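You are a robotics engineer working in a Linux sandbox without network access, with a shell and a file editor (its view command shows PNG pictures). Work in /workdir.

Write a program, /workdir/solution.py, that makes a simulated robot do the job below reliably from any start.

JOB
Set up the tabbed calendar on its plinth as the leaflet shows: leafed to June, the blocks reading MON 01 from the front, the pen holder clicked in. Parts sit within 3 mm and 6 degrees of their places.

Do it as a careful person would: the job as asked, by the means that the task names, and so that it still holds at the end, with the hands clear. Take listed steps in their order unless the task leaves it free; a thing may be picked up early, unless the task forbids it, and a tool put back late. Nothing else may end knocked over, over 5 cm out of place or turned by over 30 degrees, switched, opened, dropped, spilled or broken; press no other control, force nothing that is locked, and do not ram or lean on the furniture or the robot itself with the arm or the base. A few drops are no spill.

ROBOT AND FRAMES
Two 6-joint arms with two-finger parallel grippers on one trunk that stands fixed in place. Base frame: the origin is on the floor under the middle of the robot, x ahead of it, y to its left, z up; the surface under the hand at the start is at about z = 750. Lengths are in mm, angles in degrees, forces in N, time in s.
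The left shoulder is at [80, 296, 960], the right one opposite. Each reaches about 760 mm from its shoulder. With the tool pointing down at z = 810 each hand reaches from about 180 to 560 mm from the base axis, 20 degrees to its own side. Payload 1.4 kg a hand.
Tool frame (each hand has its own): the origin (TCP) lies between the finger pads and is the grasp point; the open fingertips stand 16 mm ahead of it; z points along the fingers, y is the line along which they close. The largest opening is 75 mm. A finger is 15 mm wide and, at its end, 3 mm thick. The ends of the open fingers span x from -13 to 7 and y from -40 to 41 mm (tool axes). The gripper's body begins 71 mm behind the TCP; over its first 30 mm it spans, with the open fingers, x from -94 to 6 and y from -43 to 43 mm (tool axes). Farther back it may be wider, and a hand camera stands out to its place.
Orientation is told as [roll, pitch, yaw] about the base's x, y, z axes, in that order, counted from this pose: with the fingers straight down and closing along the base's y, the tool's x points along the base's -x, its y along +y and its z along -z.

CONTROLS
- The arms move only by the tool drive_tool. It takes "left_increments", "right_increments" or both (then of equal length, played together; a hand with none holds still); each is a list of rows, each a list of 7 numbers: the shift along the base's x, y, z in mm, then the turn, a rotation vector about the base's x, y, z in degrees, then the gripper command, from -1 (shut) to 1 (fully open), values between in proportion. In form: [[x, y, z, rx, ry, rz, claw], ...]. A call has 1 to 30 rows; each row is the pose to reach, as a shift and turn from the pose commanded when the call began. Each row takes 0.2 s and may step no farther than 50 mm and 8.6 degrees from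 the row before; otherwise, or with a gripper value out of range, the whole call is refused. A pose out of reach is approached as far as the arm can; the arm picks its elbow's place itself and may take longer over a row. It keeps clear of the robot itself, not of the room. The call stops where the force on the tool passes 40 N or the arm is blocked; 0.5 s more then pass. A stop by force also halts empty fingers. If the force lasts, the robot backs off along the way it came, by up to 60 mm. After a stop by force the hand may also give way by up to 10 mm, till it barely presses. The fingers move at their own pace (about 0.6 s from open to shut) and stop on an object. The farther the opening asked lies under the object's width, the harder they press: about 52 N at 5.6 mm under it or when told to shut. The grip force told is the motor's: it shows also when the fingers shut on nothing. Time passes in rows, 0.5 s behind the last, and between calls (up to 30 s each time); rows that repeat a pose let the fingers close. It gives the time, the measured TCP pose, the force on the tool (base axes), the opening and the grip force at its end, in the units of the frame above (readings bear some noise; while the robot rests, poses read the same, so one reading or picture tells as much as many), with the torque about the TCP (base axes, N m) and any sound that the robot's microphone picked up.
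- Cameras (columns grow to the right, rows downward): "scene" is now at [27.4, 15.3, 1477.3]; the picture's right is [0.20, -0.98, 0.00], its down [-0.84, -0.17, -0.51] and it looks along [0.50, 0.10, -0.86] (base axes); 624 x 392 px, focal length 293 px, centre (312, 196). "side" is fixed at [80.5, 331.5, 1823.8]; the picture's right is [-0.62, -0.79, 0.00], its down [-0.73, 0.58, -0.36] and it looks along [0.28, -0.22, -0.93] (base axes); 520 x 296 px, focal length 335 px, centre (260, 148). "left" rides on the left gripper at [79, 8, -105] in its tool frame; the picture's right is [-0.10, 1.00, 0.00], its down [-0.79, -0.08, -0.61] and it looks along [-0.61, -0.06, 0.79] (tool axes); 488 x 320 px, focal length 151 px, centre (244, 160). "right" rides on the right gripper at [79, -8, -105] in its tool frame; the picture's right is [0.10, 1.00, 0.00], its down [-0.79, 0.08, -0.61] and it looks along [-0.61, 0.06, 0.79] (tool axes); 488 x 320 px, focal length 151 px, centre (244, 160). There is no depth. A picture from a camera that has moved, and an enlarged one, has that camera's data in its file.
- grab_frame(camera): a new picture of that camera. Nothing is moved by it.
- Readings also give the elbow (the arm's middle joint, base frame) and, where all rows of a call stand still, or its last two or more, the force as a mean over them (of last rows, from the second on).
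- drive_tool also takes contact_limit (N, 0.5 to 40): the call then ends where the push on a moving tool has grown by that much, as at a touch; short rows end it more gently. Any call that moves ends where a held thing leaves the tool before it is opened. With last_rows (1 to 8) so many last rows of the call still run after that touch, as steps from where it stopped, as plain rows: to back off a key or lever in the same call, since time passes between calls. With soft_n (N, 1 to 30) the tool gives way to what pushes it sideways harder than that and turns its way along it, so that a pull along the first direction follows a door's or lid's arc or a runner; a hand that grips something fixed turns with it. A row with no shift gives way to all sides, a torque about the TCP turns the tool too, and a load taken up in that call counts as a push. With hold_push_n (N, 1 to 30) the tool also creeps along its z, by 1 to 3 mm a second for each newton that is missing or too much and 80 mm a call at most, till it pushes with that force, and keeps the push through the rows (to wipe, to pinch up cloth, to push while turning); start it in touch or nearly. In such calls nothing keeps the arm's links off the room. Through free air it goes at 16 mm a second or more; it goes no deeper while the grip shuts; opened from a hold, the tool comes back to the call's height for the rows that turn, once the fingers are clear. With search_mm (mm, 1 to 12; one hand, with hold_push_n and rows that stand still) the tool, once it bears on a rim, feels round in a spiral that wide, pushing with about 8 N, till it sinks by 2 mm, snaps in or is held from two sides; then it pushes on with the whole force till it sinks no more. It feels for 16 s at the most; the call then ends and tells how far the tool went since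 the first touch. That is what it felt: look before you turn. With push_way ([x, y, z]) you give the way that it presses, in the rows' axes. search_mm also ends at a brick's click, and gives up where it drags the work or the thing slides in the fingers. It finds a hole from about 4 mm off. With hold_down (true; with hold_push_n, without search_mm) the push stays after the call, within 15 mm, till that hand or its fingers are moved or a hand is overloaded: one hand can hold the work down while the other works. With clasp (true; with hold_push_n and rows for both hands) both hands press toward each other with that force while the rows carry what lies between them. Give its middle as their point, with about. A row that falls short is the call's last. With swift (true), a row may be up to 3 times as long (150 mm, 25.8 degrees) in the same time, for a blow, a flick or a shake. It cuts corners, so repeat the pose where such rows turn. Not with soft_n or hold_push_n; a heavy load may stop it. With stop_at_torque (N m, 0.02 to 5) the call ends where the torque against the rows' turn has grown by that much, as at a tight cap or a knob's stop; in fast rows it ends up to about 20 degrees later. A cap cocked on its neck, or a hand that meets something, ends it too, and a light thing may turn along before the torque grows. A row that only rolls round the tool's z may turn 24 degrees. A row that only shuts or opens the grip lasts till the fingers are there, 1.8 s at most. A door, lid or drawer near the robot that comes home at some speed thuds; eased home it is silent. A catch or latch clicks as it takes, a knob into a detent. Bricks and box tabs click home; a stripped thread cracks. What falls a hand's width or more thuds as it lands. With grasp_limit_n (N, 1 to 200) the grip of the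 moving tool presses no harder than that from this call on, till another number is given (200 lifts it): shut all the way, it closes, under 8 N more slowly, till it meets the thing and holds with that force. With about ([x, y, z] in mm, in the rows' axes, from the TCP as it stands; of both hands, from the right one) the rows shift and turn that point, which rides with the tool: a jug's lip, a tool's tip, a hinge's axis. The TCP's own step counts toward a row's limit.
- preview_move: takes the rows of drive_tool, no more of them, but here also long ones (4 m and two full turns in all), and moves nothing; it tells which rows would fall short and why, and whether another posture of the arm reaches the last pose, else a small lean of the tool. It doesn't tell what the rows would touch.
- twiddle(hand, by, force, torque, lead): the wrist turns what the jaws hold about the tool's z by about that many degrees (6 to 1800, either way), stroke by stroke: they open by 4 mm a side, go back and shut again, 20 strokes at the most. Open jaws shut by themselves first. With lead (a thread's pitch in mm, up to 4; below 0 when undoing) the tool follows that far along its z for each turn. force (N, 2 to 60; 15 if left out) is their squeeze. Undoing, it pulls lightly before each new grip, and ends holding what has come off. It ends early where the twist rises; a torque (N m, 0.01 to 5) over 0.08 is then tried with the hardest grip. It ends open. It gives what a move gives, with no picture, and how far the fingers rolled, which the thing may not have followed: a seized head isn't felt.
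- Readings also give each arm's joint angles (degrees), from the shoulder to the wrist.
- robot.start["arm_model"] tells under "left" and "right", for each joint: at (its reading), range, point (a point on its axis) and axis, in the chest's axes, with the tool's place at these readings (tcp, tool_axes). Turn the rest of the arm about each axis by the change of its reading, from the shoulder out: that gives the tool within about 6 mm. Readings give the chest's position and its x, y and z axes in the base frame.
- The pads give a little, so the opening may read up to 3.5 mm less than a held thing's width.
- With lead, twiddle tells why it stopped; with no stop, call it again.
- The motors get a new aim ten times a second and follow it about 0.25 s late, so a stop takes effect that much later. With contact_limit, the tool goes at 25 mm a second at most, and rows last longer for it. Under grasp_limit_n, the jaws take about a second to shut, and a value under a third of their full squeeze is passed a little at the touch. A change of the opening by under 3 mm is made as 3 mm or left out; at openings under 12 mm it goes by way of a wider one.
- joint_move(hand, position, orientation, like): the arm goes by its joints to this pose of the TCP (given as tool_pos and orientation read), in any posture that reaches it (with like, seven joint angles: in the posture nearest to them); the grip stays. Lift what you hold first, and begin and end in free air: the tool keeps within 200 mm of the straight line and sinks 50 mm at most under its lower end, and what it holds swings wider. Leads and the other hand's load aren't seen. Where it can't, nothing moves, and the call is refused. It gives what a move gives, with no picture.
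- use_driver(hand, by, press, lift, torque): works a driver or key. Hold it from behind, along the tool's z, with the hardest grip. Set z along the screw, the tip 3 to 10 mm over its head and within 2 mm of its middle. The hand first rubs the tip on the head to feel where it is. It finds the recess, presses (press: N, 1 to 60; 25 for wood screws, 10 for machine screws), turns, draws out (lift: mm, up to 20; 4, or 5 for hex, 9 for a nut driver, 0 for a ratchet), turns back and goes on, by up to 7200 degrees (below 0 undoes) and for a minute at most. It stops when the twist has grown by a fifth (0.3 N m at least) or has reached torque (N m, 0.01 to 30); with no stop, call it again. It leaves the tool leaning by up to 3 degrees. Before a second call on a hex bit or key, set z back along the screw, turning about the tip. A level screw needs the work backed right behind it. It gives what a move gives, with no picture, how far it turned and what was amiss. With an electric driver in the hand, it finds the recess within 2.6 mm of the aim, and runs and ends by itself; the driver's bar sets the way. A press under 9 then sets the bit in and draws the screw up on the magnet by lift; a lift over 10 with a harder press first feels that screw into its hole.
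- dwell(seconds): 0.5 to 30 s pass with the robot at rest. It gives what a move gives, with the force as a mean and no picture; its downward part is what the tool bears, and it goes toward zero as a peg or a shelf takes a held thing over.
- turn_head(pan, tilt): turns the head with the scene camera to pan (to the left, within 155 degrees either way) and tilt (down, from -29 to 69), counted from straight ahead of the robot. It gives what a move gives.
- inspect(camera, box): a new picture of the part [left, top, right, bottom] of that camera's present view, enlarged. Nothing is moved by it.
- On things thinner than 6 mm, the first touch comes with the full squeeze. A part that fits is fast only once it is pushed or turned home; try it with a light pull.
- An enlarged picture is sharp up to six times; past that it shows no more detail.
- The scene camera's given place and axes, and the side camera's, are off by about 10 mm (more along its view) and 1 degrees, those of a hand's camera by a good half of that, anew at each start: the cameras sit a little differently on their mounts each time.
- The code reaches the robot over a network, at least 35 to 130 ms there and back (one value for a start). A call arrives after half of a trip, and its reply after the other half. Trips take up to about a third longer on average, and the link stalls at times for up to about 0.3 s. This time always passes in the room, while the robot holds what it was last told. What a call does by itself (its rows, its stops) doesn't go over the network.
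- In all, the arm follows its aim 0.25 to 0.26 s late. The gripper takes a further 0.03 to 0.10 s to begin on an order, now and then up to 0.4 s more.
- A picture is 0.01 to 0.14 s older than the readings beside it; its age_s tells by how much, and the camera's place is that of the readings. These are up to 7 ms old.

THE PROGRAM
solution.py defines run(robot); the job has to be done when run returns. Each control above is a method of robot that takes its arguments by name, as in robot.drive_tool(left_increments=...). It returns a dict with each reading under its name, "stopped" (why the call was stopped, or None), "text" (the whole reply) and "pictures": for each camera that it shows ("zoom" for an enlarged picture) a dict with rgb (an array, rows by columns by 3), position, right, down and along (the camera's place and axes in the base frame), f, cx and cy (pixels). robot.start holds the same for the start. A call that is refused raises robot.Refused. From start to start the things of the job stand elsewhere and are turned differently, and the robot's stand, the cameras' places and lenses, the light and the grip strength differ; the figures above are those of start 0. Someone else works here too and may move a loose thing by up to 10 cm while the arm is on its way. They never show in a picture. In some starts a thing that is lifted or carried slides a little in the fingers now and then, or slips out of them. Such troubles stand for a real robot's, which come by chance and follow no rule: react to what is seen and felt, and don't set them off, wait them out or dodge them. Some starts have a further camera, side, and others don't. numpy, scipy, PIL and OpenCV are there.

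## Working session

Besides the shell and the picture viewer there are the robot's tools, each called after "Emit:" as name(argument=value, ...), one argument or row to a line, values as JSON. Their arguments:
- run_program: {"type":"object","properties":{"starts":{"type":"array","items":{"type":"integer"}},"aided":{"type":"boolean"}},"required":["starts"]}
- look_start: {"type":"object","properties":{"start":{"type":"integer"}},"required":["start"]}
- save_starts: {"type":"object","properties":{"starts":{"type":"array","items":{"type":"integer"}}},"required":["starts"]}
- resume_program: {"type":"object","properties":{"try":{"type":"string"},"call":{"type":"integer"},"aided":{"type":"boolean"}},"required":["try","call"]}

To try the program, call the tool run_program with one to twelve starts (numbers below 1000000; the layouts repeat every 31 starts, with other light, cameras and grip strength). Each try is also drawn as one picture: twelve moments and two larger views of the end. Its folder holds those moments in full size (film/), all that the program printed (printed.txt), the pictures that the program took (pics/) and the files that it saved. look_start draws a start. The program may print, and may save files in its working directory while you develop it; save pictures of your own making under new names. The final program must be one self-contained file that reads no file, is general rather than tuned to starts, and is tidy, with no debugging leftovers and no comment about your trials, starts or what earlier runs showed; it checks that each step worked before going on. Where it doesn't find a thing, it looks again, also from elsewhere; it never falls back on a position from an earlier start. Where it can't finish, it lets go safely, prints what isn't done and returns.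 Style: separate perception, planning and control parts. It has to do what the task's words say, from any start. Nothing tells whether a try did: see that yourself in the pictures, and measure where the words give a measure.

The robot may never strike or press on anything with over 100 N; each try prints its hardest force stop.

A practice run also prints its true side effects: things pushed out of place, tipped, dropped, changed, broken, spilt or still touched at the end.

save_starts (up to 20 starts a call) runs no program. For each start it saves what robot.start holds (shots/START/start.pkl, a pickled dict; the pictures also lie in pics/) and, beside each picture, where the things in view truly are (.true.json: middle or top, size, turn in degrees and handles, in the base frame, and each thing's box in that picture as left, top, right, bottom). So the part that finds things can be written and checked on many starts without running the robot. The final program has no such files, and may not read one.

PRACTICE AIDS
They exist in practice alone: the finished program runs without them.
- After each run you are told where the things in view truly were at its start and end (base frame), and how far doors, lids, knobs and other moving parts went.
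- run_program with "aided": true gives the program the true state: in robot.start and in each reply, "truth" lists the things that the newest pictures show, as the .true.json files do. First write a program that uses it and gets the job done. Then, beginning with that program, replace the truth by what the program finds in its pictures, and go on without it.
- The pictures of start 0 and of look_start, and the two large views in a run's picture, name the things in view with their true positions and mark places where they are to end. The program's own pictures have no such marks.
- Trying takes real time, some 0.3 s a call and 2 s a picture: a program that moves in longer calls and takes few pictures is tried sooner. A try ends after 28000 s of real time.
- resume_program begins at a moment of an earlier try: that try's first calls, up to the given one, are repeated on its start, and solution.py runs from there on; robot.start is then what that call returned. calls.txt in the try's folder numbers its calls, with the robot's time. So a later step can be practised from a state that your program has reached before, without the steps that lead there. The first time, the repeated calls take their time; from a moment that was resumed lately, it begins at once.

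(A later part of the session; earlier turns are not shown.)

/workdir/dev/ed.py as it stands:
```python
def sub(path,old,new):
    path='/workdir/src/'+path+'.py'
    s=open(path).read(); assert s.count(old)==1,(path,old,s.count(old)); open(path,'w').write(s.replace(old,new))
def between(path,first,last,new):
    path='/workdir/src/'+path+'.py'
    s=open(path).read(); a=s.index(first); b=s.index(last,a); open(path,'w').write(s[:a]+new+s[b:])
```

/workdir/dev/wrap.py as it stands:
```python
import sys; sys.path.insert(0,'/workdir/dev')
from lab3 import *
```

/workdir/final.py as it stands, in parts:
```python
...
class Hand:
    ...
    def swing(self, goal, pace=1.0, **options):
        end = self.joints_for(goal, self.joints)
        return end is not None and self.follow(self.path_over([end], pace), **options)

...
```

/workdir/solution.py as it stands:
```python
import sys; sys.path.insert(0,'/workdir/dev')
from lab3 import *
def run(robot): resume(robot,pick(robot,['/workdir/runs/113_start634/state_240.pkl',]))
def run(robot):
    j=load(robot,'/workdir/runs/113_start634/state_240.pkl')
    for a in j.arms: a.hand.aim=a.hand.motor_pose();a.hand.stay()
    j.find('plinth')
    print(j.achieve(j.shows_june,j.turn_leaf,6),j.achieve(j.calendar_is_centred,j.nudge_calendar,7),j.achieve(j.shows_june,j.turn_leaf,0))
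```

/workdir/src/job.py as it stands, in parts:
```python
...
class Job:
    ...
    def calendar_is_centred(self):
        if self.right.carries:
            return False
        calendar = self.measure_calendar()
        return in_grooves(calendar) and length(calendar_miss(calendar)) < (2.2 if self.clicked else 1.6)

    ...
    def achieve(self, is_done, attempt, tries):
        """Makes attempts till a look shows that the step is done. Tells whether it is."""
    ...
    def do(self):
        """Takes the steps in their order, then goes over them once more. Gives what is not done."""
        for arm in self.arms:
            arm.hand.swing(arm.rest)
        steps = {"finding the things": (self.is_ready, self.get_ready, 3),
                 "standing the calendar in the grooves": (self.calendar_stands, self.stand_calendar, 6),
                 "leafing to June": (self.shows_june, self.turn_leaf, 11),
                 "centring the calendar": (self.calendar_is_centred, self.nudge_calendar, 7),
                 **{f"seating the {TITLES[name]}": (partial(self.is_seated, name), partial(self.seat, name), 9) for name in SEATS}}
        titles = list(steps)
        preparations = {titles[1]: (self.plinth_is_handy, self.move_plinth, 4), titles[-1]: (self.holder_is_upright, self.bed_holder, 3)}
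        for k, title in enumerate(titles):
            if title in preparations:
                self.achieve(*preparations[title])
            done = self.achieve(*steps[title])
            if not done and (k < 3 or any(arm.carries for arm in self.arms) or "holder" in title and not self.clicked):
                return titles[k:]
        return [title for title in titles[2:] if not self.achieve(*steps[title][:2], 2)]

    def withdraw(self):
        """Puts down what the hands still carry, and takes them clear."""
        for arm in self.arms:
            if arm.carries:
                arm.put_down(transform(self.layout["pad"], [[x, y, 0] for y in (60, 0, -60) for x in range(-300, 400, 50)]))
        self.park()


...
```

```bash
cd /workdir && cat > /tmp/a.py <<'E'
import re,glob,numpy as np
rows=[]
for f in sorted(glob.glob('/workdir/runs/1[01]*/log.txt')):
    if int(f.split('/')[3][:3])<105: continue
    for l in open(f):
        m=re.match(r'## calendar_is_centred \w+ \[([^\]]*)\].*cale\[([^\]]*)\]',l)
        if m: rows.append(np.r_[np.array(m[1].split(),float),np.array(m[2].split(),float)])
r=np.array(rows);r=r[np.abs(r[:,:2]).max(1)<5]
print(len(r));e=r[:,3:5]-r[:,:2];print(e.mean(0),e.std(0),np.abs(e).max(0),r[:,5].mean(),r[:,5].std())
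m=np.hypot(*r[:,:2].T);t=np.linalg.norm(r[:,3:6],axis=1)
for lo,hi in((0,1),(1,1.6),(1.6,2),(2,2.3),(2.3,3)): k=(m>=lo)&(m<hi);print(lo,hi,k.sum(),np.sort(t[k]).round(1))
E
python3 /tmp/a.py; ./tr 117_start634 0 2000 | grep -E 'creep|nudge' | cut -c1-150 | head -70
```

```text
97
[0.02474227 0.07010309] [0.56258441 0.54207789] [1.6 2.2] -0.7999999999999999 1.1102230246251565e-16
0 1 31 [0.9 0.9 0.9 0.9 0.9 0.9 0.9 0.9 0.9 0.9 0.9 0.9 1.  1.  1.1 1.1 1.1 1.1
 1.1 1.1 1.2 1.2 1.3 1.3 1.6 1.6 1.6 1.6 1.8 1.8 2. ]
1 1.6 29 [0.9 1.  1.  1.1 1.1 1.1 1.2 1.2 1.3 1.3 1.6 1.6 1.6 1.8 1.8 1.8 1.8 1.8
 1.8 1.8 1.8 1.9 1.9 1.9 1.9 2.  2.2 2.2 2.2]
1.6 2 13 [1.6 1.6 1.9 1.9 1.9 2.2 2.3 2.3 2.3 2.6 2.8 2.9 2.9]
2 2.3 5 [2.8 2.9 3.  3.1 3.1]
2.3 3 9 [1.8 2.3 2.6 2.8 2.9 3.  3.1 3.1 3.6]
73 668.8 r 3 nudge_calendar/glide [508.1, 1.6, 823.5] [62.5, 9.7, -18.8] w 0.0 37.9 F [-4.9, -1.5, 2.9] 
76 671.8 r 3 creep/glide [508.0, 10.2, 820.7] [62.4, 9.9, -19.0] w 0.0 37.8 F [-3.6, -2.3, 1.4] 
77 672.6 r 1 creep/lean [508.5, 11.2, 820.0] [62.4, 9.9, -19.0] w 0.0 37.2 F [-5.0, -3.1, 2.5] 
78 673.5 r 1 creep/lean [509.7, 12.0, 820.7] [62.5, 9.7, -19.0] w 0.0 37.3 F [-4.3, -1.5, 1.6] 
79 674.3 r 1 creep/lean [509.5, 12.8, 820.2] [62.5, 9.7, -18.9] w 0.0 36.9 F [-3.3, -2.2, 1.8] 
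80 675.1 r 1 creep/lean [509.5, 12.8, 820.2] [62.5, 9.7, -18.9] w 0.0 37.2 F [-3.2, -2.4, 1.5] 
81 675.9 r 1 creep/lean [509.2, 13.8, 820.4] [62.5, 9.7, -18.9] w 0.0 37.4 F [-2.0, -1.8, 0.9] 
82 677.4 r 4 nudge_calendar/glide [495.1, -43.0, 860.4] [62.6, 9.8, -18.9] w 0.0 37.5 F [5.0, 1.8, -2.2] 
90 689.5 l 3 nudge_calendar/glide [511.0, 256.3, 793.6] [-64.9, -2.3, 14.2] w 0.0 41.7 F [0.4, 1.1, 1.8] 
95 694.1 l 2 creep/glide [502.7, 257.9, 792.7] [-64.7, -2.8, 14.2] w 0.0 41.6 F [6.0, 3.5, -2.7] 
96 694.9 l 1 creep/lean [502.5, 257.9, 792.5] [-64.7, -3.0, 14.2] w 0.0 41.5 F [5.3, 1.8, -1.6] 
97 695.8 l 1 creep/lean [502.3, 258.0, 792.5] [-64.7, -3.5, 14.2] w 0.0 41.5 F [5.4, 2.1, -1.6] 
98 696.6 l 1 creep/lean [502.2, 258.0, 792.6] [-64.7, -3.8, 14.2] w 0.0 41.5 F [4.4, 1.2, -1.6] 
99 697.5 l 1 creep/lean [502.1, 257.9, 793.3] [-64.7, -4.4, 14.2] w 0.0 41.2 F [6.0, 1.0, -1.6] 
100 698.3 l 1 creep/lean [501.0, 260.1, 793.2] [-64.7, -4.4, 14.4] w 0.0 42.0 F [6.6, 1.8, -2.6] 
101 699.1 l 1 creep/lean [499.8, 259.9, 793.7] [-64.7, -4.5, 14.4] w 0.0 41.5 F [5.7, 0.6, -2.7] 
102 700.0 l 1 creep/lean [499.8, 259.9, 793.7] [-64.7, -4.5, 14.4] w 0.0 41.5 F [6.1, 0.7, -2.3] 
103 700.8 l 1 creep/lean [499.0, 259.6, 794.1] [-64.7, -4.8, 14.4] w 0.0 41.7 F [5.8, 1.3, -2.4] 
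104 702.3 l 4 nudge_calendar/glide [501.8, 304.8, 835.2] [-64.6, -2.9, 14.2] w 0.0 41.9 F [-0.8, -1.3, 1.0] 
112 714.3 r 3 nudge_calendar/glide [507.8, 3.5, 824.4] [62.9, 9.5, -18.3] w 0.0 37.6 F [-4.2, -1.8, 0.7] 
117 718.9 r 3 creep/glide [507.2, 14.4, 819.1] [61.9, 10.0, -18.3] w 0.0 37.4 F [-6.2, -2.1, 2.3] 
118 719.7 r 1 creep/lean [507.2, 14.8, 819.0] [61.9, 10.1, -18.3] w 0.0 37.2 F [-3.2, -3.3, 0.7] 
119 720.6 r 1 creep/lean [505.9, 16.8, 819.3] [61.9, 10.2, -18.2] w 0.0 37.7 F [-3.4, -1.9, 2.6] 
120 721.4 r 1 creep/lean [505.6, 17.4, 819.3] [61.9, 10.3, -18.2] w 0.0 38.0 F [-3.4, -1.9, 0.9] 
121 722.2 r 1 creep/lean [505.6, 17.4, 819.3] [61.9, 10.3, -18.2] w 0.0 38.1 F [-3.4, -2.3, 0.8] 
122 723.1 r 1 creep/lean [506.8, 18.2, 819.9] [62.0, 10.1, -18.2] w 0.0 37.3 F [-3.5, -2.6, 1.1] 
123 724.6 r 4 nudge_calendar/glide [491.3, -44.0, 859.1] [62.2, 10.4, -18.2] w 0.0 37.4 F [4.8, 1.2, -1.9] 
131 736.6 l 3 nudge_calendar/glide [493.2, 279.4, 820.7] [-64.3, -1.8, 14.9] w 0.0 41.4 F [2.0, 2.1, -1.0] 
133 738.8 l 3 creep/glide [493.8, 270.3, 823.3] [-64.8, -1.9, 14.9] w 0.0 41.4 F [3.5, 3.6, -1.6] 
134 739.6 l 1 creep/lean [493.5, 268.9, 822.8] [-64.8, -1.8, 15.0] w 0.0 41.2 F [3.4, 3.3, -2.2] 
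135 740.4 l 1 creep/lean [493.8, 268.7, 823.2] [-64.8, -1.9, 15.1] w 0.0 41.7 F [2.1, 3.7, 0.2] 
136 741.3 l 1 creep/lean [493.8, 268.8, 823.3] [-64.8, -1.9, 15.1] w 0.0 41.5 F [3.0, 3.4, -1.1] 
137 742.1 l 1 creep/lean [493.3, 268.4, 823.6] [-64.8, -1.9, 15.1] w 0.0 41.9 F [2.5, 3.0, -2.4] 
138 743.0 l 1 creep/lean [493.8, 267.9, 823.5] [-64.8, -1.9, 15.1] w 0.0 42.1 F [3.0, 3.1, -1.1] 
139 744.4 l 4 nudge_calendar/glide [481.6, 325.7, 862.0] [-64.3, -2.1, 14.9] w 0.0 41.0 F [-2.9, -1.7, 0.6] 
146 753.8 l 3 nudge_calendar/glide [488.8, 276.4, 812.9] [-64.6, -0.2, 15.1] w 0.0 41.0 F [3.4, 2.5, -1.3] 
154 760.9 l 3 creep/glide [495.1, 268.6, 825.5] [-64.5, -2.4, 14.8] w 0.0 41.3 F [5.2, 4.0, -2.4] 
155 761.7 l 1 creep/lean [495.2, 268.4, 825.6] [-64.5, -2.4, 14.9] w 0.0 41.7 F [2.9, 2.9, -2.3] 
156 762.5 l 1 creep/lean [494.6, 267.9, 825.1] [-64.5, -2.4, 15.0] w 0.0 42.1 F [3.2, 2.6, -0.7] 
157 763.4 l 1 creep/lean [495.0, 266.4, 825.0] [-64.5, -2.4, 15.0] w 0.0 41.7 F [4.9, 4.9, -2.0] 
158 764.4 l 1 creep/lean [494.3, 265.2, 825.2] [-64.5, -2.4, 15.0] w 0.0 40.9 F [-0.1, -0.2, -1.5] 
159 765.8 l 4 nudge_calendar/glide [483.8, 323.5, 864.1] [-64.1, -2.3, 14.8] w 0.0 41.3 F [-3.6, -4.0, 1.0] 
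167 778.5 r 3 nudge_calendar/glide [521.6, 19.8, 802.8] [53.6, 9.4, -4.5] w 0.0 36.8 F [4.4, 0.8, -0.8] 
175 785.8 r 3 creep/glide [510.7, 21.3, 798.4] [53.4, 9.8, -4.4] w 0.0 37.7 F [7.9, 1.1, -2.2] 
176 786.8 r 1 creep/lean [509.5, 21.4, 798.8] [53.5, 9.7, -4.4] w 0.0 37.4 F [6.4, 1.0, -1.4] 
177 787.6 r 1 creep/lean [509.5, 21.3, 798.8] [53.5, 9.7, -4.4] w 0.0 37.6 F [6.9, 1.6, -1.4] 
178 788.4 r 1 creep/lean [509.5, 21.3, 798.8] [53.5, 9.7, -4.4] w 0.0 37.8 F [6.5, 0.9, -2.8] 
179 789.3 r 1 creep/lean [509.5, 21.4, 798.6] [53.7, 9.3, -4.4] w 0.0 37.3 F [7.0, 1.6, -2.3] 
180 790.1 r 1 creep/lean [509.5, 21.1, 798.7] [53.7, 9.0, -4.4] w 0.0 37.3 F [0.4, 0.9, 0.0] 
181 790.9 r 1 creep/lean [509.5, 21.2, 798.8] [53.7, 9.0, -4.4] w 0.0 38.0 F [1.9, -0.9, -1.5] 
182 791.8 r 1 creep/lean [509.5, 21.2, 799.0] [53.7, 9.0, -4.4] w 0.0 37.5 F [5.3, 1.3, -1.4] 
183 792.6 r 1 creep/lean [509.5, 21.0, 799.3] [53.7, 8.8, -4.5] w 0.0 37.2 F [6.1, 1.0, -2.0] 
184 794.1 r 4 nudge_calendar/glide [518.6, -24.4, 843.0] [53.9, 9.9, -4.2] w 0.0 37.2 F [-0.1, 0.5, -0.1] 
```

```bash
cd /workdir && cat > /tmp/e.py <<'E'
from ed import *
sub('job','(2.2 if self.clicked else 1.6)','(2.0 if self.clicked else 1.6)')
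sub('job','self.nudge_calendar, 7)','self.nudge_calendar, 12)')
E
./py /tmp/e.py; cp -r src backup/src_2345; cp dev/wrap.py solution.py; cat >> solution.py <<'E'
def run(robot):
    j=Job(robot)
    for arm in j.arms: arm.hand.swing(arm.rest)
    j.achieve(j.is_ready,j.get_ready,3)
    j.achieve(j.plinth_is_handy,j.move_plinth,4)
    if not j.achieve(j.calendar_stands,j.stand_calendar,6): return
    if not j.achieve(j.shows_june,j.turn_leaf,11): return
    def calendar_is_centred():
        j.calendar_is_centred();return False
    j.achieve(calendar_is_centred,j.nudge_calendar,9)
    j.withdraw()
E
```

```text
(no output)
```

Emit:
run_program(
  starts=[162,163,164,165,169,171,175,177,148,150],
  aided=true,
)

```text
start 162: the program ran to its end; ended at 418 s after 315 calls; force stops 0; side effects: none; picture: runs/118_start162/film.png
truly, at the start (base frame, mm): calendar plinth middle [459.0, 44.0, 764.0], turned -90.0 degrees; date cube middle [275.0, 0.0, 770.0], turned 40.0 degrees; tabbed calendar middle [428.0, 382.0, 794.0], turned -90.0 degrees; weekday block middle [354.0, -212.0, 770.0], turned 173.0 degrees; date cube middle [295.0, -82.0, 770.0], turned 81.0 degrees; desk pen middle [529.0, -248.0, 827.0], turned -90.0 degrees; pen holder middle [530.0, -190.0, 807.0], turned -90.0 degrees; desk pad middle [431.0, 82.0, 752.0], turned -90.0 degrees; pen middle [440.0, -560.0, 755.0], turned -10.0 degrees; pen middle [400.0, -605.0, 755.0], turned 5.0 degrees; back board middle [417.0, 382.0, 792.0], turned to -0.0 degrees (shut 0.0, open 28.0); tabbed january leaf middle [437.0, 380.0, 798.0], turned to -0.0 degrees (shut 0.0, open 329.0); tabbed march leaf middle [437.0, 380.0, 798.0], turned to -0.0 degrees (shut 0.0, open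 329.0); tabbed may leaf middle [437.0, 380.0, 797.0], turned to -0.0 degrees (shut 0.0, open 329.0); tabbed july leaf middle [438.0, 380.0, 797.0], turned to -0.0 degrees (shut 0.0, open 329.0); tabbed february leaf middle [437.0, 384.0, 798.0], turned to -0.0 degrees (shut 0.0, open 329.0)
truly, at the end (base frame, mm): calendar plinth middle [458.0, 44.0, 764.0], turned -90.0 degrees; date cube middle [275.0, 0.0, 770.0], turned 40.0 degrees; tabbed calendar middle [470.0, 63.0, 855.0], turned -89.0 degrees; weekday block middle [354.0, -212.0, 770.0], turned 173.0 degrees; date cube middle [295.0, -82.0, 770.0], turned 81.0 degrees; desk pen middle [529.0, -248.0, 827.0], turned -90.0 degrees; pen holder middle [530.0, -190.0, 807.0], turned -90.0 degrees; pen middle [400.0, -605.0, 755.0], turned 5.0 degrees; memo block middle [457.0, 382.0, 773.0], turned -91.0 degrees; pen middle [440.0, -560.0, 755.0], turned -10.0 degrees; highlighter middle [420.0, -655.0, 759.0], turned -4.0 degrees; pad of post slips middle [370.0, -800.0, 754.0], turned -86.0 degrees; sticky notes middle [590.0, -630.0, 755.0], turned -78.0 degrees
truly, parts that move: back board turns from 0 (shut) to 28 (open) degrees: -0 at the start, -0 to 28 on the way, 27.8 at the end; tabbed january leaf turns from 0 (shut) to 329 (open) degrees: -0 at the start, -0 to 329.8 on the way, 329.4 at the end; tabbed march leaf turns from 0 (shut) to 329 (open) degrees: -0 at the start, -0 to 329.4 on the way, 329.2 at the end; tabbed may leaf turns from 0 (shut) to 329 (open) degrees: -0 at the start, -0 to 329.2 on the way, 329.2 at the end; tabbed july leaf turns from 0 (shut) to 329 (open) degrees: -0 at the start, -0 to -0 on the way, -0 at the end; tabbed february leaf turns from 0 (shut) to 329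 (open) degrees: -0 at the start, -0 to 329.8 on the way, 329.4 at the end; tabbed april leaf turns from 0 (shut) to 329 (open) degrees: -0 at the start, -0 to 329.4 on the way, 329.2 at the end; tabbed june leaf turns from 0 (shut) to 329 (open) degrees: -0 at the start, -0 to -0 on the way, -0 at the end

start 163: the program ran to its end; ended at 257 s after 196 calls; force stops 0; side effects: none; picture: runs/118_start163/film.png
truly, at the start (base frame, mm): calendar plinth middle [455.0, -82.0, 764.0], turned -90.0 degrees; date cube middle [443.0, -450.0, 770.0], turned 46.0 degrees; tabbed calendar middle [423.0, 256.0, 794.0], turned -90.0 degrees; weekday block middle [356.0, -354.0, 770.0], turned -82.0 degrees; date cube middle [296.0, -284.0, 770.0], turned -98.0 degrees; desk pen middle [525.0, -375.0, 827.0], turned -90.0 degrees; pen holder middle [526.0, -317.0, 807.0], turned -90.0 degrees; back board middle [412.0, 256.0, 792.0], turned to -0.0 degrees (shut 0.0, open 28.0); desk pad middle [427.0, -44.0, 752.0], turned -90.0 degrees; tabbed january leaf middle [432.0, 254.0, 798.0], turned to -0.0 degrees (shut 0.0, open 329.0); tabbed march leaf middle [432.0, 254.0, 798.0], turned to -0.0 degrees (shut 0.0, open 329.0); tabbed may leaf middle [433.0, 254.0, 797.0], turned to -0.0 degrees (shut 0.0, open 329.0); tabbed july leaf middle [433.0, 254.0, 797.0], turned to -0.0 degrees (shut 0.0, open 329.0); tabbed september leaf middle [433.0, 254.0, 796.0], turned to -0.0 degrees (shut 0.0, open 329.0); tabbed november leaf middle [434.0, 254.0, 796.0], turned to -0.0 degrees (shut 0.0, open 329.0); tabbed february leaf middle [432.0, 257.0, 798.0], turned to -0.0 degrees (shut 0.0, open 329.0)
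truly, at the end (base frame, mm): calendar plinth middle [455.0, -82.0, 764.0], turned -90.0 degrees; date cube middle [443.0, -450.0, 770.0], turned 46.0 degrees; tabbed calendar middle [466.0, -64.0, 855.0], turned -90.0 degrees; weekday block middle [356.0, -354.0, 770.0], turned -82.0 degrees; date cube middle [296.0, -284.0, 770.0], turned -98.0 degrees; desk pen middle [525.0, -375.0, 827.0], turned -90.0 degrees; pen holder middle [526.0, -317.0, 807.0], turned -90.0 degrees; memo block middle [438.0, 256.0, 773.0], turned -96.0 degrees; pen middle [440.0, -710.0, 755.0], turned -10.0 degrees; drilled block middle [526.0, -345.0, 772.0], turned -90.0 degrees; pen middle [400.0, -755.0, 755.0], turned 5.0 degrees; highlighter middle [420.0, -805.0, 759.0], turned -4.0 degrees
truly, parts that move: back board turns from 0 (shut) to 28 (open) degrees: -0 at the start, -0 to 28 on the way, 27.9 at the end; tabbed january leaf turns from 0 (shut) to 329 (open) degrees: -0 at the start, -0 to 329.6 on the way, 329.3 at the end; tabbed march leaf turns from 0 (shut) to 329 (open) degrees: -0 at the start, -0 to 329.2 on the way, 329.2 at the end; tabbed may leaf turns from 0 (shut) to 329 (open) degrees: -0 at the start, -0 to 329.2 on the way, 329.2 at the end; tabbed july leaf turns from 0 (shut) to 329 (open) degrees: -0 at the start, -0 to -0 on the way, -0 at the end; tabbed september leaf turns from 0 (shut) to 329 (open) degrees: -0 at the start, -0 to -0 on the way, -0 at the end; tabbed november leaf turns from 0 (shut) to 329 (open) degrees: -0 at the start, -0 to -0 on the way, -0 at the end; tabbed february leaf turns from 0 (shut) to 329 (open) degrees: -0 at the start, -0 to 329.6 on the way, 329.2 at the end
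Trouble: the calendar's edge is out of reach.
Trouble: the calendar's edge is out of reach.
Trouble: the calendar's edge is out of reach.
Trouble: the calendar's edge is out of reach.
Trouble: the calendar's edge is out of reach.
Trouble: the calendar's edge is out of reach.
Trouble: the calendar's edge is out of reach.
Trouble: the calendar's edge is out of reach.

start 164: the program ran to its end; ended at 402 s after 311 calls; force stops 0; side effects: none; picture: runs/118_start164/film.png
truly, at the start (base frame, mm): calendar plinth middle [459.0, 31.0, 764.0], turned -90.0 degrees; date cube middle [318.0, -33.0, 770.0], turned 39.0 degrees; tabbed calendar middle [425.0, 369.0, 794.0], turned -90.0 degrees; weekday block middle [349.0, -227.0, 770.0], turned -41.0 degrees; date cube middle [426.0, -369.0, 769.0], turned 150.0 degrees; desk pen middle [533.0, -261.0, 827.0], turned -90.0 degrees; pen holder middle [533.0, -203.0, 807.0], turned -90.0 degrees; back board middle [413.0, 369.0, 792.0], turned to -0.0 degrees (shut 0.0, open 28.0); tabbed february leaf middle [433.0, 371.0, 798.0], turned to -0.0 degrees (shut 0.0, open 329.0); tabbed april leaf middle [434.0, 371.0, 798.0], turned to -0.0 degrees (shut 0.0, open 329.0); tabbed january leaf middle [434.0, 367.0, 798.0], turned to -0.0 degrees (shut 0.0, open 329.0); tabbed june leaf middle [434.0, 371.0, 797.0], turned to -0.0 degrees (shut 0.0, open 329.0); tabbed march leaf middle [434.0, 367.0, 798.0], turned to -0.0 degrees (shut 0.0, open 329.0); tabbed august leaf middle [434.0, 371.0, 797.0], turned to -0.0 degrees (shut 0.0, open 329.0); tabbed may leaf middle [434.0, 367.0, 797.0], turned to -0.0 degrees (shut 0.0, open 329.0); tabbed october leaf middle [435.0, 371.0, 796.0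], turned to -0.0 degrees (shut 0.0, open 329.0)
truly, at the end (base frame, mm): calendar plinth middle [459.0, 32.0, 764.0], turned -89.0 degrees; date cube middle [318.0, -33.0, 770.0], turned 39.0 degrees; tabbed calendar middle [470.0, 50.0, 855.0], turned -89.0 degrees; weekday block middle [349.0, -227.0, 770.0], turned -41.0 degrees; date cube middle [426.0, -370.0, 769.0], turned 150.0 degrees; desk pen middle [533.0, -261.0, 827.0], turned -90.0 degrees; pen holder middle [533.0, -203.0, 807.0], turned -90.0 degrees; memo block middle [453.0, 369.0, 773.0], turned -90.0 degrees; pen middle [400.0, -655.0, 755.0], turned 5.0 degrees; pen middle [440.0, -610.0, 755.0], turned -10.0 degrees; highlighter middle [420.0, -705.0, 759.0], turned -4.0 degrees
truly, parts that move: back board turns from 0 (shut) to 28 (open) degrees: -0 at the start, -0 to 28 on the way, 27.9 at the end; tabbed february leaf turns from 0 (shut) to 329 (open) degrees: -0 at the start, -0 to 329.9 on the way, 329.3 at the end; tabbed april leaf turns from 0 (shut) to 329 (open) degrees: -0 at the start, -0 to 329.6 on the way, 329.6 at the end; tabbed january leaf turns from 0 (shut) to 329 (open) degrees: -0 at the start, -0 to 330.2 on the way, 329.4 at the end; tabbed june leaf turns from 0 (shut) to 329 (open) degrees: -0 at the start, -0 to -0 on the way, -0 at the end; tabbed march leaf turns from 0 (shut) to 329 (open) degrees: -0 at the start, -0 to 330.1 on the way, 329.4 at the end; tabbed august leaf turns from 0 (shut) to 329 (open) degrees: -0 at the start, -0 to -0 on the way, -0 at the end; tabbed may leaf turns from 0 (shut) to 329 (open) degrees: -0 at the start, -0 to 330.1 on the way, 330.1 at the end

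start 165: the program ran to its end; ended at 440 s after 317 calls; force stops 0; side effects: none; picture: runs/118_start165/film.png
truly, at the start (base frame, mm): calendar plinth middle [466.0, 62.0, 764.0], turned -90.0 degrees; date cube middle [303.0, -261.0, 770.0], turned -144.0 degrees; tabbed calendar middle [433.0, 400.0, 794.0], turned -90.0 degrees; weekday block middle [378.0, -217.0, 770.0], turned -101.0 degrees; date cube middle [401.0, -339.0, 769.0], turned -60.0 degrees; desk pen middle [537.0, -230.0, 827.0], turned -90.0 degrees; pen holder middle [538.0, -172.0, 807.0], turned -90.0 degrees; desk pad middle [438.0, 100.0, 752.0], turned -90.0 degrees; pen middle [400.0, -605.0, 755.0], turned 5.0 degrees; pen middle [440.0, -560.0, 755.0], turned -10.0 degrees; highlighter middle [420.0, -655.0, 759.0], turned -4.0 degrees; back board middle [422.0, 400.0, 792.0], turned to -0.0 degrees (shut 0.0, open 28.0); tabbed january leaf middle [442.0, 398.0, 798.0], turned to -0.0 degrees (shut 0.0, open 329.0); tabbed march leaf middle [442.0, 398.0, 798.0], turned to -0.0 degrees (shut 0.0, open 329.0); tabbed may leaf middle [443.0, 398.0, 797.0], turned to -0.0 degrees (shut 0.0, open 329.0); tabbed july leaf middle [443.0, 398.0, 797.0], turned to -0.0 degrees (shut 0.0, open 329.0)
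truly, at the end (base frame, mm): calendar plinth middle [465.0, 63.0, 764.0], turned -90.0 degrees; date cube middle [303.0, -261.0, 770.0], turned -144.0 degrees; tabbed calendar middle [477.0, 80.0, 855.0], turned -89.0 degrees; weekday block middle [378.0, -217.0, 770.0], turned -101.0 degrees; date cube middle [401.0, -339.0, 769.0], turned -60.0 degrees; desk pen middle [537.0, -230.0, 827.0], turned -90.0 degrees; pen holder middle [538.0, -172.0, 807.0], turned -90.0 degrees; memo block middle [462.0, 400.0, 773.0], turned -90.0 degrees; pen middle [400.0, -605.0, 755.0], turned 5.0 degrees; pen middle [440.0, -560.0, 755.0], turned -10.0 degrees; highlighter middle [420.0, -655.0, 759.0], turned -4.0 degrees; pad of post slips middle [370.0, -800.0, 754.0], turned -86.0 degrees; sticky notes middle [590.0, -630.0, 755.0], turned -78.0 degrees
truly, parts that move: back board turns from 0 (shut) to 28 (open) degrees: -0 at the start, -0 to 28 on the way, 27.8 at the end; tabbed january leaf turns from 0 (shut) to 329 (open) degrees: -0 at the start, -0 to 330.2 on the way, 329.4 at the end; tabbed march leaf turns from 0 (shut) to 329 (open) degrees: -0 at the start, -0 to 329.9 on the way, 329.2 at the end; tabbed may leaf turns from 0 (shut) to 329 (open) degrees: -0 at the start, -0 to 329.2 on the way, 329.2 at the end; tabbed july leaf turns from 0 (shut) to 329 (open) degrees: -0 at the start, -0 to -0 on the way, -0 at the end; tabbed february leaf turns from 0 (shut) to 329 (open) degrees: -0 at the start, -0 to 330.2 on the way, 329.2 at the end; tabbed april leaf turns from 0 (shut) to 329 (open) degrees: -0 at the start, -0 to 329.9 on the way, 329.8 at the end; tabbed june leaf turns from 0 (shut) to 329 (open) degrees: -0 at the start, -0 to -0 on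 the way, -0 at the end

start 169: the program ran to its end; ended at 463 s after 371 calls; force stops 0; side effects: none; picture: runs/118_start169/film.png
truly, at the start (base frame, mm): calendar plinth middle [512.0, 116.0, 764.0], turned -90.0 degrees; date cube middle [352.0, 155.0, 770.0], turned 13.0 degrees; tabbed calendar middle [482.0, 454.0, 794.0], turned -90.0 degrees; weekday block middle [412.0, -156.0, 770.0], turned -82.0 degrees; date cube middle [362.0, -175.0, 770.0], turned 99.0 degrees; desk pen middle [581.0, -177.0, 827.0], turned -90.0 degrees; pen holder middle [582.0, -119.0, 807.0], turned -90.0 degrees; pen middle [450.0, -555.0, 755.0], turned 5.0 degrees; pen middle [490.0, -510.0, 755.0], turned -10.0 degrees; highlighter middle [470.0, -605.0, 759.0], turned -4.0 degrees; desk pad middle [484.0, 154.0, 752.0], turned -90.0 degrees; back board middle [471.0, 454.0, 792.0], turned to -0.0 degrees (shut 0.0, open 28.0); pad of post slips middle [420.0, -750.0, 754.0], turned -86.0 degrees; tabbed january leaf middle [491.0, 452.0, 798.0], turned to -0.0 degrees (shut 0.0, open 329.0); tabbed march leaf middle [491.0, 452.0, 798.0], turned to -0.0 degrees (shut 0.0, open 329.0); tabbed july leaf middle [492.0, 452.0, 797.0], turned to -0.0 degrees (shut 0.0, open 329.0)
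truly, at the end (base frame, mm): calendar plinth middle [483.0, 113.0, 764.0], turned -90.0 degrees; date cube middle [352.0, 155.0, 770.0], turned 13.0 degrees; tabbed calendar middle [494.0, 130.0, 855.0], turned -91.0 degrees; weekday block middle [412.0, -156.0, 770.0], turned -82.0 degrees; date cube middle [362.0, -175.0, 770.0], turned 99.0 degrees; desk pen middle [581.0, -177.0, 827.0], turned -90.0 degrees; pen holder middle [582.0, -119.0, 807.0], turned -90.0 degrees; pen middle [450.0, -555.0, 755.0], turned 5.0 degrees; memo block middle [512.0, 453.0, 773.0], turned -91.0 degrees; pen middle [490.0, -510.0, 755.0], turned -10.0 degrees; highlighter middle [470.0, -605.0, 759.0], turned -4.0 degrees; pad of post slips middle [420.0, -750.0, 754.0], turned -86.0 degrees; tabbed june leaf middle [494.0, 132.0, 865.0], turned to -0.0 degrees (shut 0.0, open 329.0); tabbed august leaf middle [495.0, 132.0, 865.0], turned to -0.0 degrees (shut 0.0, open 329.0); tabbed october leaf middle [495.0, 132.0, 865.0], turned to -0.0 degrees (shut 0.0, open 329.0); tabbed december leaf middle [496.0, 132.0, 865.0], turned to -0.0 degrees (shut 0.0, open 329.0)
truly, parts that move: back board turns from 0 (shut) to 28 (open) degrees: -0 at the start, -0 to 27.9 on the way, 27.9 at the end; tabbed january leaf turns from 0 (shut) to 329 (open) degrees: -0 at the start, -0 to 330.1 on the way, 329.3 at the end; tabbed march leaf turns from 0 (shut) to 329 (open) degrees: -0 at the start, -0 to 329.8 on the way, 329.3 at the end; tabbed july leaf turns from 0 (shut) to 329 (open) degrees: -0 at the start, -0 to -0 on the way, -0 at the end; tabbed february leaf turns from 0 (shut) to 329 (open) degrees: -0 at the start, -0 to 329.8 on the way, 329.3 at the end; tabbed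 april leaf turns from 0 (shut) to 329 (open) degrees: -0 at the start, -0 to 329.5 on the way, 329.3 at the end; tabbed june leaf turns from 0 (shut) to 329 (open) degrees: -0 at the start, -0 to -0 on the way, -0 at the end; tabbed august leaf turns from 0 (shut) to 329 (open) degrees: -0 at the start, -0 to -0 on the way, -0 at the end

start 171: the program ran to its end; ended at 412 s after 324 calls; force stops 0; side effects: none; picture: runs/118_start171/film.png
truly, at the start (base frame, mm): calendar plinth middle [427.0, 100.0, 764.0], turned -89.0 degrees; date cube middle [299.0, 111.0, 770.0], turned -149.0 degrees; tabbed calendar middle [383.0, 400.0, 794.0], turned -90.0 degrees; weekday block middle [337.0, -224.0, 770.0], turned -5.0 degrees; date cube middle [409.0, -206.0, 770.0], turned 158.0 degrees; desk pen middle [487.0, -230.0, 827.0], turned -90.0 degrees; pen holder middle [488.0, -172.0, 807.0], turned -90.0 degrees; desk pad middle [388.0, 100.0, 752.0], turned -90.0 degrees; pen middle [390.0, -560.0, 755.0], turned -10.0 degrees; tabbed january leaf middle [392.0, 398.0, 798.0], turned to -0.0 degrees (shut 0.0, open 329.0); tabbed march leaf middle [393.0, 398.0, 798.0], turned to -0.0 degrees (shut 0.0, open 329.0); tabbed may leaf middle [393.0, 398.0, 797.0], turned to -0.0 degrees (shut 0.0, open 329.0); tabbed july leaf middle [393.0, 398.0, 797.0], turned to -0.0 degrees (shut 0.0, open 329.0); tabbed september leaf middle [394.0, 398.0, 796.0], turned to -0.0 degrees (shut 0.0, open 329.0); tabbed november leaf middle [394.0, 398.0, 796.0], turned to -0.0 degrees (shut 0.0, open 329.0); back board middle [372.0, 400.0, 792.0], turned to -0.0 degrees (shut 0.0, open 28.0)
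truly, at the end (base frame, mm): calendar plinth middle [427.0, 100.0, 764.0], turned -89.0 degrees; date cube middle [299.0, 111.0, 770.0], turned -149.0 degrees; tabbed calendar middle [438.0, 118.0, 855.0], turned -89.0 degrees; weekday block middle [337.0, -224.0, 770.0], turned -5.0 degrees; date cube middle [409.0, -206.0, 770.0], turned 158.0 degrees; desk pen middle [487.0, -230.0, 827.0], turned -90.0 degrees; pen holder middle [488.0, -172.0, 807.0], turned -90.0 degrees; pen middle [390.0, -560.0, 755.0], turned -10.0 degrees; pen middle [350.0, -605.0, 755.0], turned 5.0 degrees; memo block middle [412.0, 400.0, 773.0], turned -90.0 degrees; highlighter middle [370.0, -655.0, 759.0], turned -4.0 degrees; sticky notes middle [540.0, -630.0, 755.0], turned -78.0 degrees; pad of post slips middle [320.0, -800.0, 754.0], turned -86.0 degrees; drilled block middle [488.0, -200.0, 772.0], turned -90.0 degrees; tabbed june leaf middle [437.0, 119.0, 865.0], turned to -0.0 degrees (shut 0.0, open 329.0); tabbed august leaf middle [438.0, 119.0, 865.0], turned to -0.0 degrees (shut 0.0, open 329.0)
truly, parts that move: tabbed january leaf turns from 0 (shut) to 329 (open) degrees: -0 at the start, -0 to 329.7 on the way, 329.5 at the end; tabbed march leaf turns from 0 (shut) to 329 (open) degrees: -0 at the start, -0 to 329.4 on the way, 329.2 at the end; tabbed may leaf turns from 0 (shut) to 329 (open) degrees: -0 at the start, -0 to 329.2 on the way, 329.2 at the end; tabbed july leaf turns from 0 (shut) to 329 (open) degrees: -0 at the start, -0 to -0 on the way, -0 at the end; tabbed september leaf turns from 0 (shut) to 329 (open) degrees: -0 at the start, -0 to -0 on the way, -0 at the end; tabbed november leaf turns from 0 (shut) to 329 (open) degrees: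 -0 at the start, -0 to -0 on the way, -0 at the end; back board turns from 0 (shut) to 28 (open) degrees: -0 at the start, -0 to 28 on the way, 28 at the end; tabbed february leaf turns from 0 (shut) to 329 (open) degrees: -0 at the start, -0 to 329.7 on the way, 329.2 at the end

start 175: the program ran to its end; ended at 403 s after 315 calls; force stops 0; side effects: none; picture: runs/118_start175/film.png
truly, at the start (base frame, mm): calendar plinth middle [512.0, -29.0, 764.0], turned -91.0 degrees; date cube middle [422.0, -396.0, 770.0], turned -84.0 degrees; tabbed calendar middle [482.0, 309.0, 794.0], turned -91.0 degrees; weekday block middle [426.0, -287.0, 770.0], turned -159.0 degrees; date cube middle [329.0, -47.0, 770.0], turned 25.0 degrees; desk pen middle [580.0, -322.0, 827.0], turned -90.0 degrees; pen holder middle [581.0, -264.0, 807.0], turned -91.0 degrees; desk pad middle [484.0, 9.0, 752.0], turned -91.0 degrees; back board middle [471.0, 309.0, 792.0], turned to -0.0 degrees (shut 0.0, open 28.0); tabbed january leaf middle [491.0, 307.0, 798.0], turned to -0.0 degrees (shut 0.0, open 329.0); tabbed march leaf middle [491.0, 307.0, 798.0], turned to -0.0 degrees (shut 0.0, open 329.0); tabbed may leaf middle [492.0, 307.0, 797.0], turned to -0.0 degrees (shut 0.0, open 329.0); tabbed july leaf middle [492.0, 307.0, 797.0], turned to -0.0 degrees (shut 0.0, open 329.0); tabbed september leaf middle [492.0, 307.0, 796.0], turned to -0.0 degrees (shut 0.0, open 329.0); tabbed november leaf middle [493.0, 307.0, 796.0], turned to -0.0 degrees (shut 0.0, open 329.0); tabbed february leaf middle [491.0, 311.0, 798.0], turned to -0.0 degrees (shut 0.0, open 329.0)
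truly, at the end (base frame, mm): calendar plinth middle [512.0, -29.0, 764.0], turned -91.0 degrees; date cube middle [422.0, -396.0, 770.0], turned -84.0 degrees; tabbed calendar middle [523.0, -9.0, 855.0], turned -90.0 degrees; weekday block middle [426.0, -287.0, 770.0], turned -159.0 degrees; date cube middle [328.0, -47.0, 770.0], turned 25.0 degrees; desk pen middle [580.0, -322.0, 827.0], turned -90.0 degrees; pen holder middle [581.0, -264.0, 807.0], turned -91.0 degrees; memo block middle [509.0, 308.0, 773.0], turned -92.0 degrees; pen middle [450.0, -705.0, 755.0], turned 5.0 degrees; pen middle [490.0, -660.0, 755.0], turned -10.0 degrees; highlighter middle [470.0, -755.0, 759.0], turned -4.0 degrees
truly, parts that move: back board turns from 0 (shut) to 28 (open) degrees: -0 at the start, -0 to 28 on the way, 28 at the end; tabbed january leaf turns from 0 (shut) to 329 (open) degrees: -0 at the start, -0 to 329.6 on the way, 329.2 at the end; tabbed march leaf turns from 0 (shut) to 329 (open) degrees: -0 at the start, -0 to 329.4 on the way, 329.3 at the end; tabbed may leaf turns from 0 (shut) to 329 (open) degrees: -0 at the start, -0 to 329.3 on the way, 329.3 at the end; tabbed july leaf turns from 0 (shut) to 329 (open) degrees: -0 at the start, -0 to -0 on the way, -0 at the end; tabbed september leaf turns from 0 (shut) to 329 (open) degrees: -0 at the start, -0 to -0 on the way, -0 at the end; tabbed november leaf turns from 0 (shut) to 329 (open) degrees: -0 at the start, -0 to -0 on the way, -0 at the end; tabbed february leaf turns from 0 (shut) to 329 (open) degrees: -0 at the start, -0 to 329.6 on the way, 329.3 at the end

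start 177: the program ran to its end; ended at 436 s after 310 calls; force stops 0; side effects: none; picture: runs/118_start177/film.png
truly, at the start (base frame, mm): calendar plinth middle [463.0, -28.0, 764.0], turned -90.0 degrees; date cube middle [609.0, -371.0, 768.0], turned 162.0 degrees; tabbed calendar middle [431.0, 310.0, 794.0], turned -90.0 degrees; weekday block middle [365.0, -300.0, 770.0], turned -82.0 degrees; date cube middle [326.0, -219.0, 770.0], turned 30.0 degrees; desk pen middle [534.0, -321.0, 827.0], turned -90.0 degrees; pen holder middle [535.0, -263.0, 807.0], turned -90.0 degrees; desk pad middle [435.0, 9.0, 752.0], turned -90.0 degrees; back board middle [420.0, 310.0, 792.0], turned to -0.0 degrees (shut 0.0, open 28.0); tabbed january leaf middle [440.0, 308.0, 798.0], turned to -0.0 degrees (shut 0.0, open 329.0); tabbed march leaf middle [440.0, 308.0, 798.0], turned to -0.0 degrees (shut 0.0, open 329.0); tabbed july leaf middle [441.0, 308.0, 797.0], turned to -0.0 degrees (shut 0.0, open 329.0); tabbed september leaf middle [441.0, 308.0, 796.0], turned to -0.0 degrees (shut 0.0, open 329.0); tabbed november leaf middle [441.0, 308.0, 796.0], turned to -0.0 degrees (shut 0.0, open 329.0); tabbed february leaf middle [440.0, 311.0, 798.0], turned to -0.0 degrees (shut 0.0, open 329.0); tabbed april leaf middle [440.0, 311.0, 798.0], turned to -0.0 degrees (shut 0.0, open 329.0)
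truly, at the end (base frame, mm): calendar plinth middle [463.0, -28.0, 764.0], turned -90.0 degrees; date cube middle [609.0, -371.0, 768.0], turned 162.0 degrees; tabbed calendar middle [474.0, -10.0, 855.0], turned -90.0 degrees; weekday block middle [365.0, -300.0, 770.0], turned -82.0 degrees; date cube middle [326.0, -219.0, 770.0], turned 30.0 degrees; desk pen middle [534.0, -321.0, 827.0], turned -90.0 degrees; pen holder middle [535.0, -263.0, 807.0], turned -90.0 degrees; memo block middle [453.0, 310.0, 773.0], turned -93.0 degrees; pen middle [440.0, -660.0, 755.0], turned -10.0 degrees; pen middle [400.0, -705.0, 755.0], turned 5.0 degrees; highlighter middle [420.0, -755.0, 759.0], turned -4.0 degrees; drilled block middle [535.0, -291.0, 772.0], turned -90.0 degrees
truly, parts that move: back board turns from 0 (shut) to 28 (open) degrees: -0 at the start, -0 to 28 on the way, 28 at the end; tabbed january leaf turns from 0 (shut) to 329 (open) degrees: -0 at the start, -0 to 329.8 on the way, 329.2 at the end; tabbed march leaf turns from 0 (shut) to 329 (open) degrees: -0 at the start, -0 to 329.3 on the way, 329.2 at the end; tabbed july leaf turns from 0 (shut) to 329 (open) degrees: -0 at the start, -0 to -0 on the way, -0 at the end; tabbed september leaf turns from 0 (shut) to 329 (open) degrees: -0 at the start, -0 to -0 on the way, -0 at the end; tabbed november leaf turns from 0 (shut) to 329 (open) degrees: -0 at the start, -0 to -0 on the way, -0 at the end; tabbed february leaf turns from 0 (shut) to 329 (open) degrees: -0 at the start, -0 to 329.6 on the way, 329.2 at the end; tabbed april leaf turns from 0 (shut) to 329 (open) degrees: -0 at the start, -0 to 329.2 on the way, 329.2 at the end

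start 148: the program ran to its end; ended at 249 s after 188 calls; force stops 0; side effects: none; picture: runs/118_start148/film.png
truly, at the start (base frame, mm): calendar plinth middle [516.0, -88.0, 764.0], turned -90.0 degrees; date cube middle [603.0, -457.0, 770.0], turned 69.0 degrees; tabbed calendar middle [483.0, 250.0, 794.0], turned -90.0 degrees; weekday block middle [418.0, -360.0, 770.0], turned -82.0 degrees; date cube middle [486.0, -486.0, 769.0], turned 159.0 degrees; desk pen middle [587.0, -380.0, 827.0], turned -90.0 degrees; pen holder middle [588.0, -322.0, 807.0], turned -90.0 degrees; back board middle [472.0, 250.0, 792.0], turned to -0.0 degrees (shut 0.0, open 28.0); desk pad middle [488.0, -50.0, 752.0], turned -90.0 degrees; tabbed january leaf middle [492.0, 248.0, 798.0], turned to -0.0 degrees (shut 0.0, open 329.0); tabbed march leaf middle [493.0, 248.0, 798.0], turned to -0.0 degrees (shut 0.0, open 329.0); tabbed may leaf middle [493.0, 248.0, 797.0], turned to -0.0 degrees (shut 0.0, open 329.0); tabbed july leaf middle [493.0, 248.0, 797.0], turned to -0.0 degrees (shut 0.0, open 329.0); tabbed september leaf middle [494.0, 248.0, 796.0], turned to -0.0 degrees (shut 0.0, open 329.0); tabbed february leaf middle [492.0, 252.0, 798.0], turned to -0.0 degrees (shut 0.0, open 329.0); tabbed november leaf middle [494.0, 248.0, 796.0], turned to -0.0 degrees (shut 0.0, open 329.0)
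truly, at the end (base frame, mm): calendar plinth middle [516.0, -88.0, 764.0], turned -90.0 degrees; date cube middle [603.0, -457.0, 770.0], turned 69.0 degrees; tabbed calendar middle [529.0, -69.0, 855.0], turned -90.0 degrees; weekday block middle [418.0, -360.0, 770.0], turned -82.0 degrees; date cube middle [486.0, -486.0, 769.0], turned 159.0 degrees; desk pen middle [587.0, -380.0, 827.0], turned -90.0 degrees; pen holder middle [588.0, -322.0, 807.0], turned -90.0 degrees; memo block middle [512.0, 250.0, 773.0], turned -91.0 degrees; pen middle [490.0, -710.0, 755.0], turned -10.0 degrees; pen middle [450.0, -755.0, 755.0], turned 5.0 degrees; drilled block middle [588.0, -350.0, 772.0], turned -90.0 degrees
truly, parts that move: back board turns from 0 (shut) to 28 (open) degrees: -0 at the start, -0 to 28 on the way, 27.8 at the end; tabbed january leaf turns from 0 (shut) to 329 (open) degrees: -0 at the start, -0 to 329.5 on the way, 329.4 at the end; tabbed march leaf turns from 0 (shut) to 329 (open) degrees: -0 at the start, -0 to 329.2 on the way, 329.2 at the end; tabbed may leaf turns from 0 (shut) to 329 (open) degrees: -0 at the start, -0 to 329.2 on the way, 329.2 at the end; tabbed july leaf turns from 0 (shut) to 329 (open) degrees: -0 at the start, -0 to -0 on the way, -0 at the end; tabbed september leaf turns from 0 (shut) to 329 (open) degrees: -0 at the start, -0 to -0 on the way, -0 at the end; tabbed february leaf turns from 0 (shut) to 329 (open) degrees: -0 at the start, -0 to 329.5 on the way, 329.2 at the end; tabbed november leaf turns from 0 (shut) to 329 (open) degrees: -0 at the start, -0 to -0 on the way, -0 at the end
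Trouble: the calendar's edge is out of reach.
Trouble: the calendar's edge is out of reach.
Trouble: the calendar's edge is out of reach.
Trouble: the calendar's edge is out of reach.
Trouble: the calendar's edge is out of reach.
Trouble: the calendar's edge is out of reach.
Trouble: the calendar's edge is out of reach.
Trouble: the calendar's edge is out of reach.

start 150: the program ran to its end; ended at 414 s after 325 calls; force stops 0; side effects: none; picture: runs/118_start150/film.png
truly, at the start (base frame, mm): calendar plinth middle [415.0, -30.0, 764.0], turned -89.0 degrees; date cube middle [560.0, -293.0, 768.0], turned 9.0 degrees; tabbed calendar middle [378.0, 307.0, 794.0], turned -89.0 degrees; weekday block middle [346.0, -299.0, 770.0], turned 4.0 degrees; date cube middle [427.0, -371.0, 770.0], turned -18.0 degrees; desk pen middle [489.0, -322.0, 827.0], turned -89.0 degrees; pen holder middle [489.0, -264.0, 807.0], turned -89.0 degrees; desk pad middle [386.0, 7.0, 752.0], turned -89.0 degrees; pen middle [390.0, -660.0, 755.0], turned -10.0 degrees; pen middle [350.0, -705.0, 755.0], turned 5.0 degrees; back board middle [367.0, 307.0, 792.0], turned to -0.0 degrees (shut 0.0, open 28.0); tabbed january leaf middle [387.0, 305.0, 798.0], turned to -0.0 degrees (shut 0.0, open 329.0); tabbed march leaf middle [387.0, 305.0, 798.0], turned to -0.0 degrees (shut 0.0, open 329.0); tabbed may leaf middle [388.0, 305.0, 797.0], turned to -0.0 degrees (shut 0.0, open 329.0); tabbed july leaf middle [388.0, 305.0, 797.0], turned to -0.0 degrees (shut 0.0, open 329.0); tabbed september leaf middle [388.0, 305.0, 796.0], turned to -0.0 degrees (shut 0.0, open 329.0)
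truly, at the end (base frame, mm): calendar plinth middle [414.0, -30.0, 764.0], turned -89.0 degrees; date cube middle [561.0, -293.0, 768.0], turned 8.0 degrees; tabbed calendar middle [424.0, -11.0, 855.0], turned -89.0 degrees; weekday block middle [346.0, -299.0, 770.0], turned 4.0 degrees; date cube middle [427.0, -371.0, 770.0], turned -18.0 degrees; desk pen middle [489.0, -322.0, 827.0], turned -89.0 degrees; pen holder middle [489.0, -264.0, 807.0], turned -89.0 degrees; memo block middle [389.0, 311.0, 773.0], turned -95.0 degrees; pen middle [390.0, -660.0, 755.0], turned -10.0 degrees; pen middle [350.0, -705.0, 755.0], turned 5.0 degrees; highlighter middle [370.0, -755.0, 759.0], turned -4.0 degrees; drilled block middle [489.0, -292.0, 772.0], turned -89.0 degrees; sticky notes middle [540.0, -730.0, 755.0], turned -78.0 degrees
truly, parts that move: back board turns from 0 (shut) to 28 (open) degrees: -0 at the start, -0 to 28 on the way, 28 at the end; tabbed january leaf turns from 0 (shut) to 329 (open) degrees: -0 at the start, -0 to 329.8 on the way, 329.2 at the end; tabbed march leaf turns from 0 (shut) to 329 (open) degrees: -0 at the start, -0 to 329.5 on the way, 329.2 at the end; tabbed may leaf turns from 0 (shut) to 329 (open) degrees: -0 at the start, -0 to 329.3 on the way, 329.2 at the end; tabbed july leaf turns from 0 (shut) to 329 (open) degrees: -0 at the start, -0 to -0 on the way, -0 at the end; tabbed september leaf turns from 0 (shut) to 329 (open) degrees: -0 at the start, -0 to -0 on the way, -0 at the end; tabbed february leaf turns from 0 (shut) to 329 (open) degrees: -0 at the start, -0 to 329.8 on the way, 329.3 at the end; tabbed april leaf turns from 0 (shut) to 329 (open) degrees: -0 at the start, -0 to 329.5 on the way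, 329.2 at the end
```

```bash
cd /workdir && cat > nd <<'E'
#!/bin/bash
for x in $(ls -d /workdir/runs/$1*); do s=$(grep -E '^## (calendar_is_centred|TROUBLE)' $x/log.txt | sed -E 's/## calendar_is_centred (True|False) \[ *([-0-9.]+) +([-0-9.]+) .*/(\2,\3)/; s/## TROUBLE.*/T/' | tr '\n' ' '); echo "$(basename $x): $s"; done | cut -c1-200
E
chmod +x nd; ./nd 118
```

```text
118_start148: (1.4,-0.7) (-1.,1.) T (-1.,1.1) T (-1.,1.) T (-1.,1.1) T (-1.,1.1) T (-1.,1.1) T (-1.,1.1) T (-1.,1.1) T (-1.,1.) 
118_start150: (-2.,0.4) (-1.9,0.4) (0.5,0.5) (0.8,-0.6) (0.6,-0.6) (0.5,-0.4) (0.5,-0.4) (-0.3,0.2) (-0.2,0.2) (-1.3,-0.9) 
118_start162: (-2.,0.9) (-0.4,1.8) (0.9,-0.7) (0.8,-0.7) (0.5,-0.3) (0.1,-0.) (-0.6,0.6) (-0.6,0.6) (-0.6,0.6) (-0.6,0.6) 
118_start163: (0.9,-0.5) (0.,0.1) T (0.,0.1) T (0.,0.1) T (0.1,0.1) T (0.,0.1) T (0.,0.1) T (0.,0.1) T (0.,0.1) T (0.,0.1) 
118_start164: (-0.1,-0.5) (-0.1,-0.4) (-0.1,-0.4) (-0.1,0.1) (-0.1,0.1) (0.1,-0.8) (0.1,0.6) (-2.5,-0.4) (-2.5,-0.4) (-0.4,-0.) 
118_start165: (0.6,-0.) (-0.8,1.) (-0.2,-0.9) (-0.2,-0.8) (-0.2,-0.8) (-0.2,0.3) (-0.,-0.6) (-0.1,0.4) (0.1,-0.3) (0.1,-0.) 
118_start169: (-0.6,-0.4) (-0.6,-0.4) (-0.3,-0.3) (-0.3,-0.3) (-0.3,-0.2) (-0.1,-0.1) (-0.1,-0.1) (-0.1,-0.1) (-0.1,-0.1) (-0.1,-0.1) 
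118_start171: (-2.3,0.2) (-1.9,0.5) (0.1,1.4) (1.1,-0.8) (1.1,-0.8) (0.9,-0.8) (-0.4,-0.7) (-0.5,-0.1) (0.1,0.2) (0.3,-0.7) 
118_start175: (-2.,0.3) (0.1,1.3) (0.7,-0.6) (-0.2,0.1) (-0.2,0.1) (-0.2,0.) (-0.1,0.1) (-0.1,0.) (0.,0.1) (-1.9,-0.4) 
118_start177: (0.5,-0.6) (0.5,-0.6) (0.5,-0.6) (0.5,-0.6) (0.5,-0.5) (-0.4,0.2) (-0.2,0.2) (-1.3,-0.7) (-0.1,-0.5) (-0.1,-0.5) 
```

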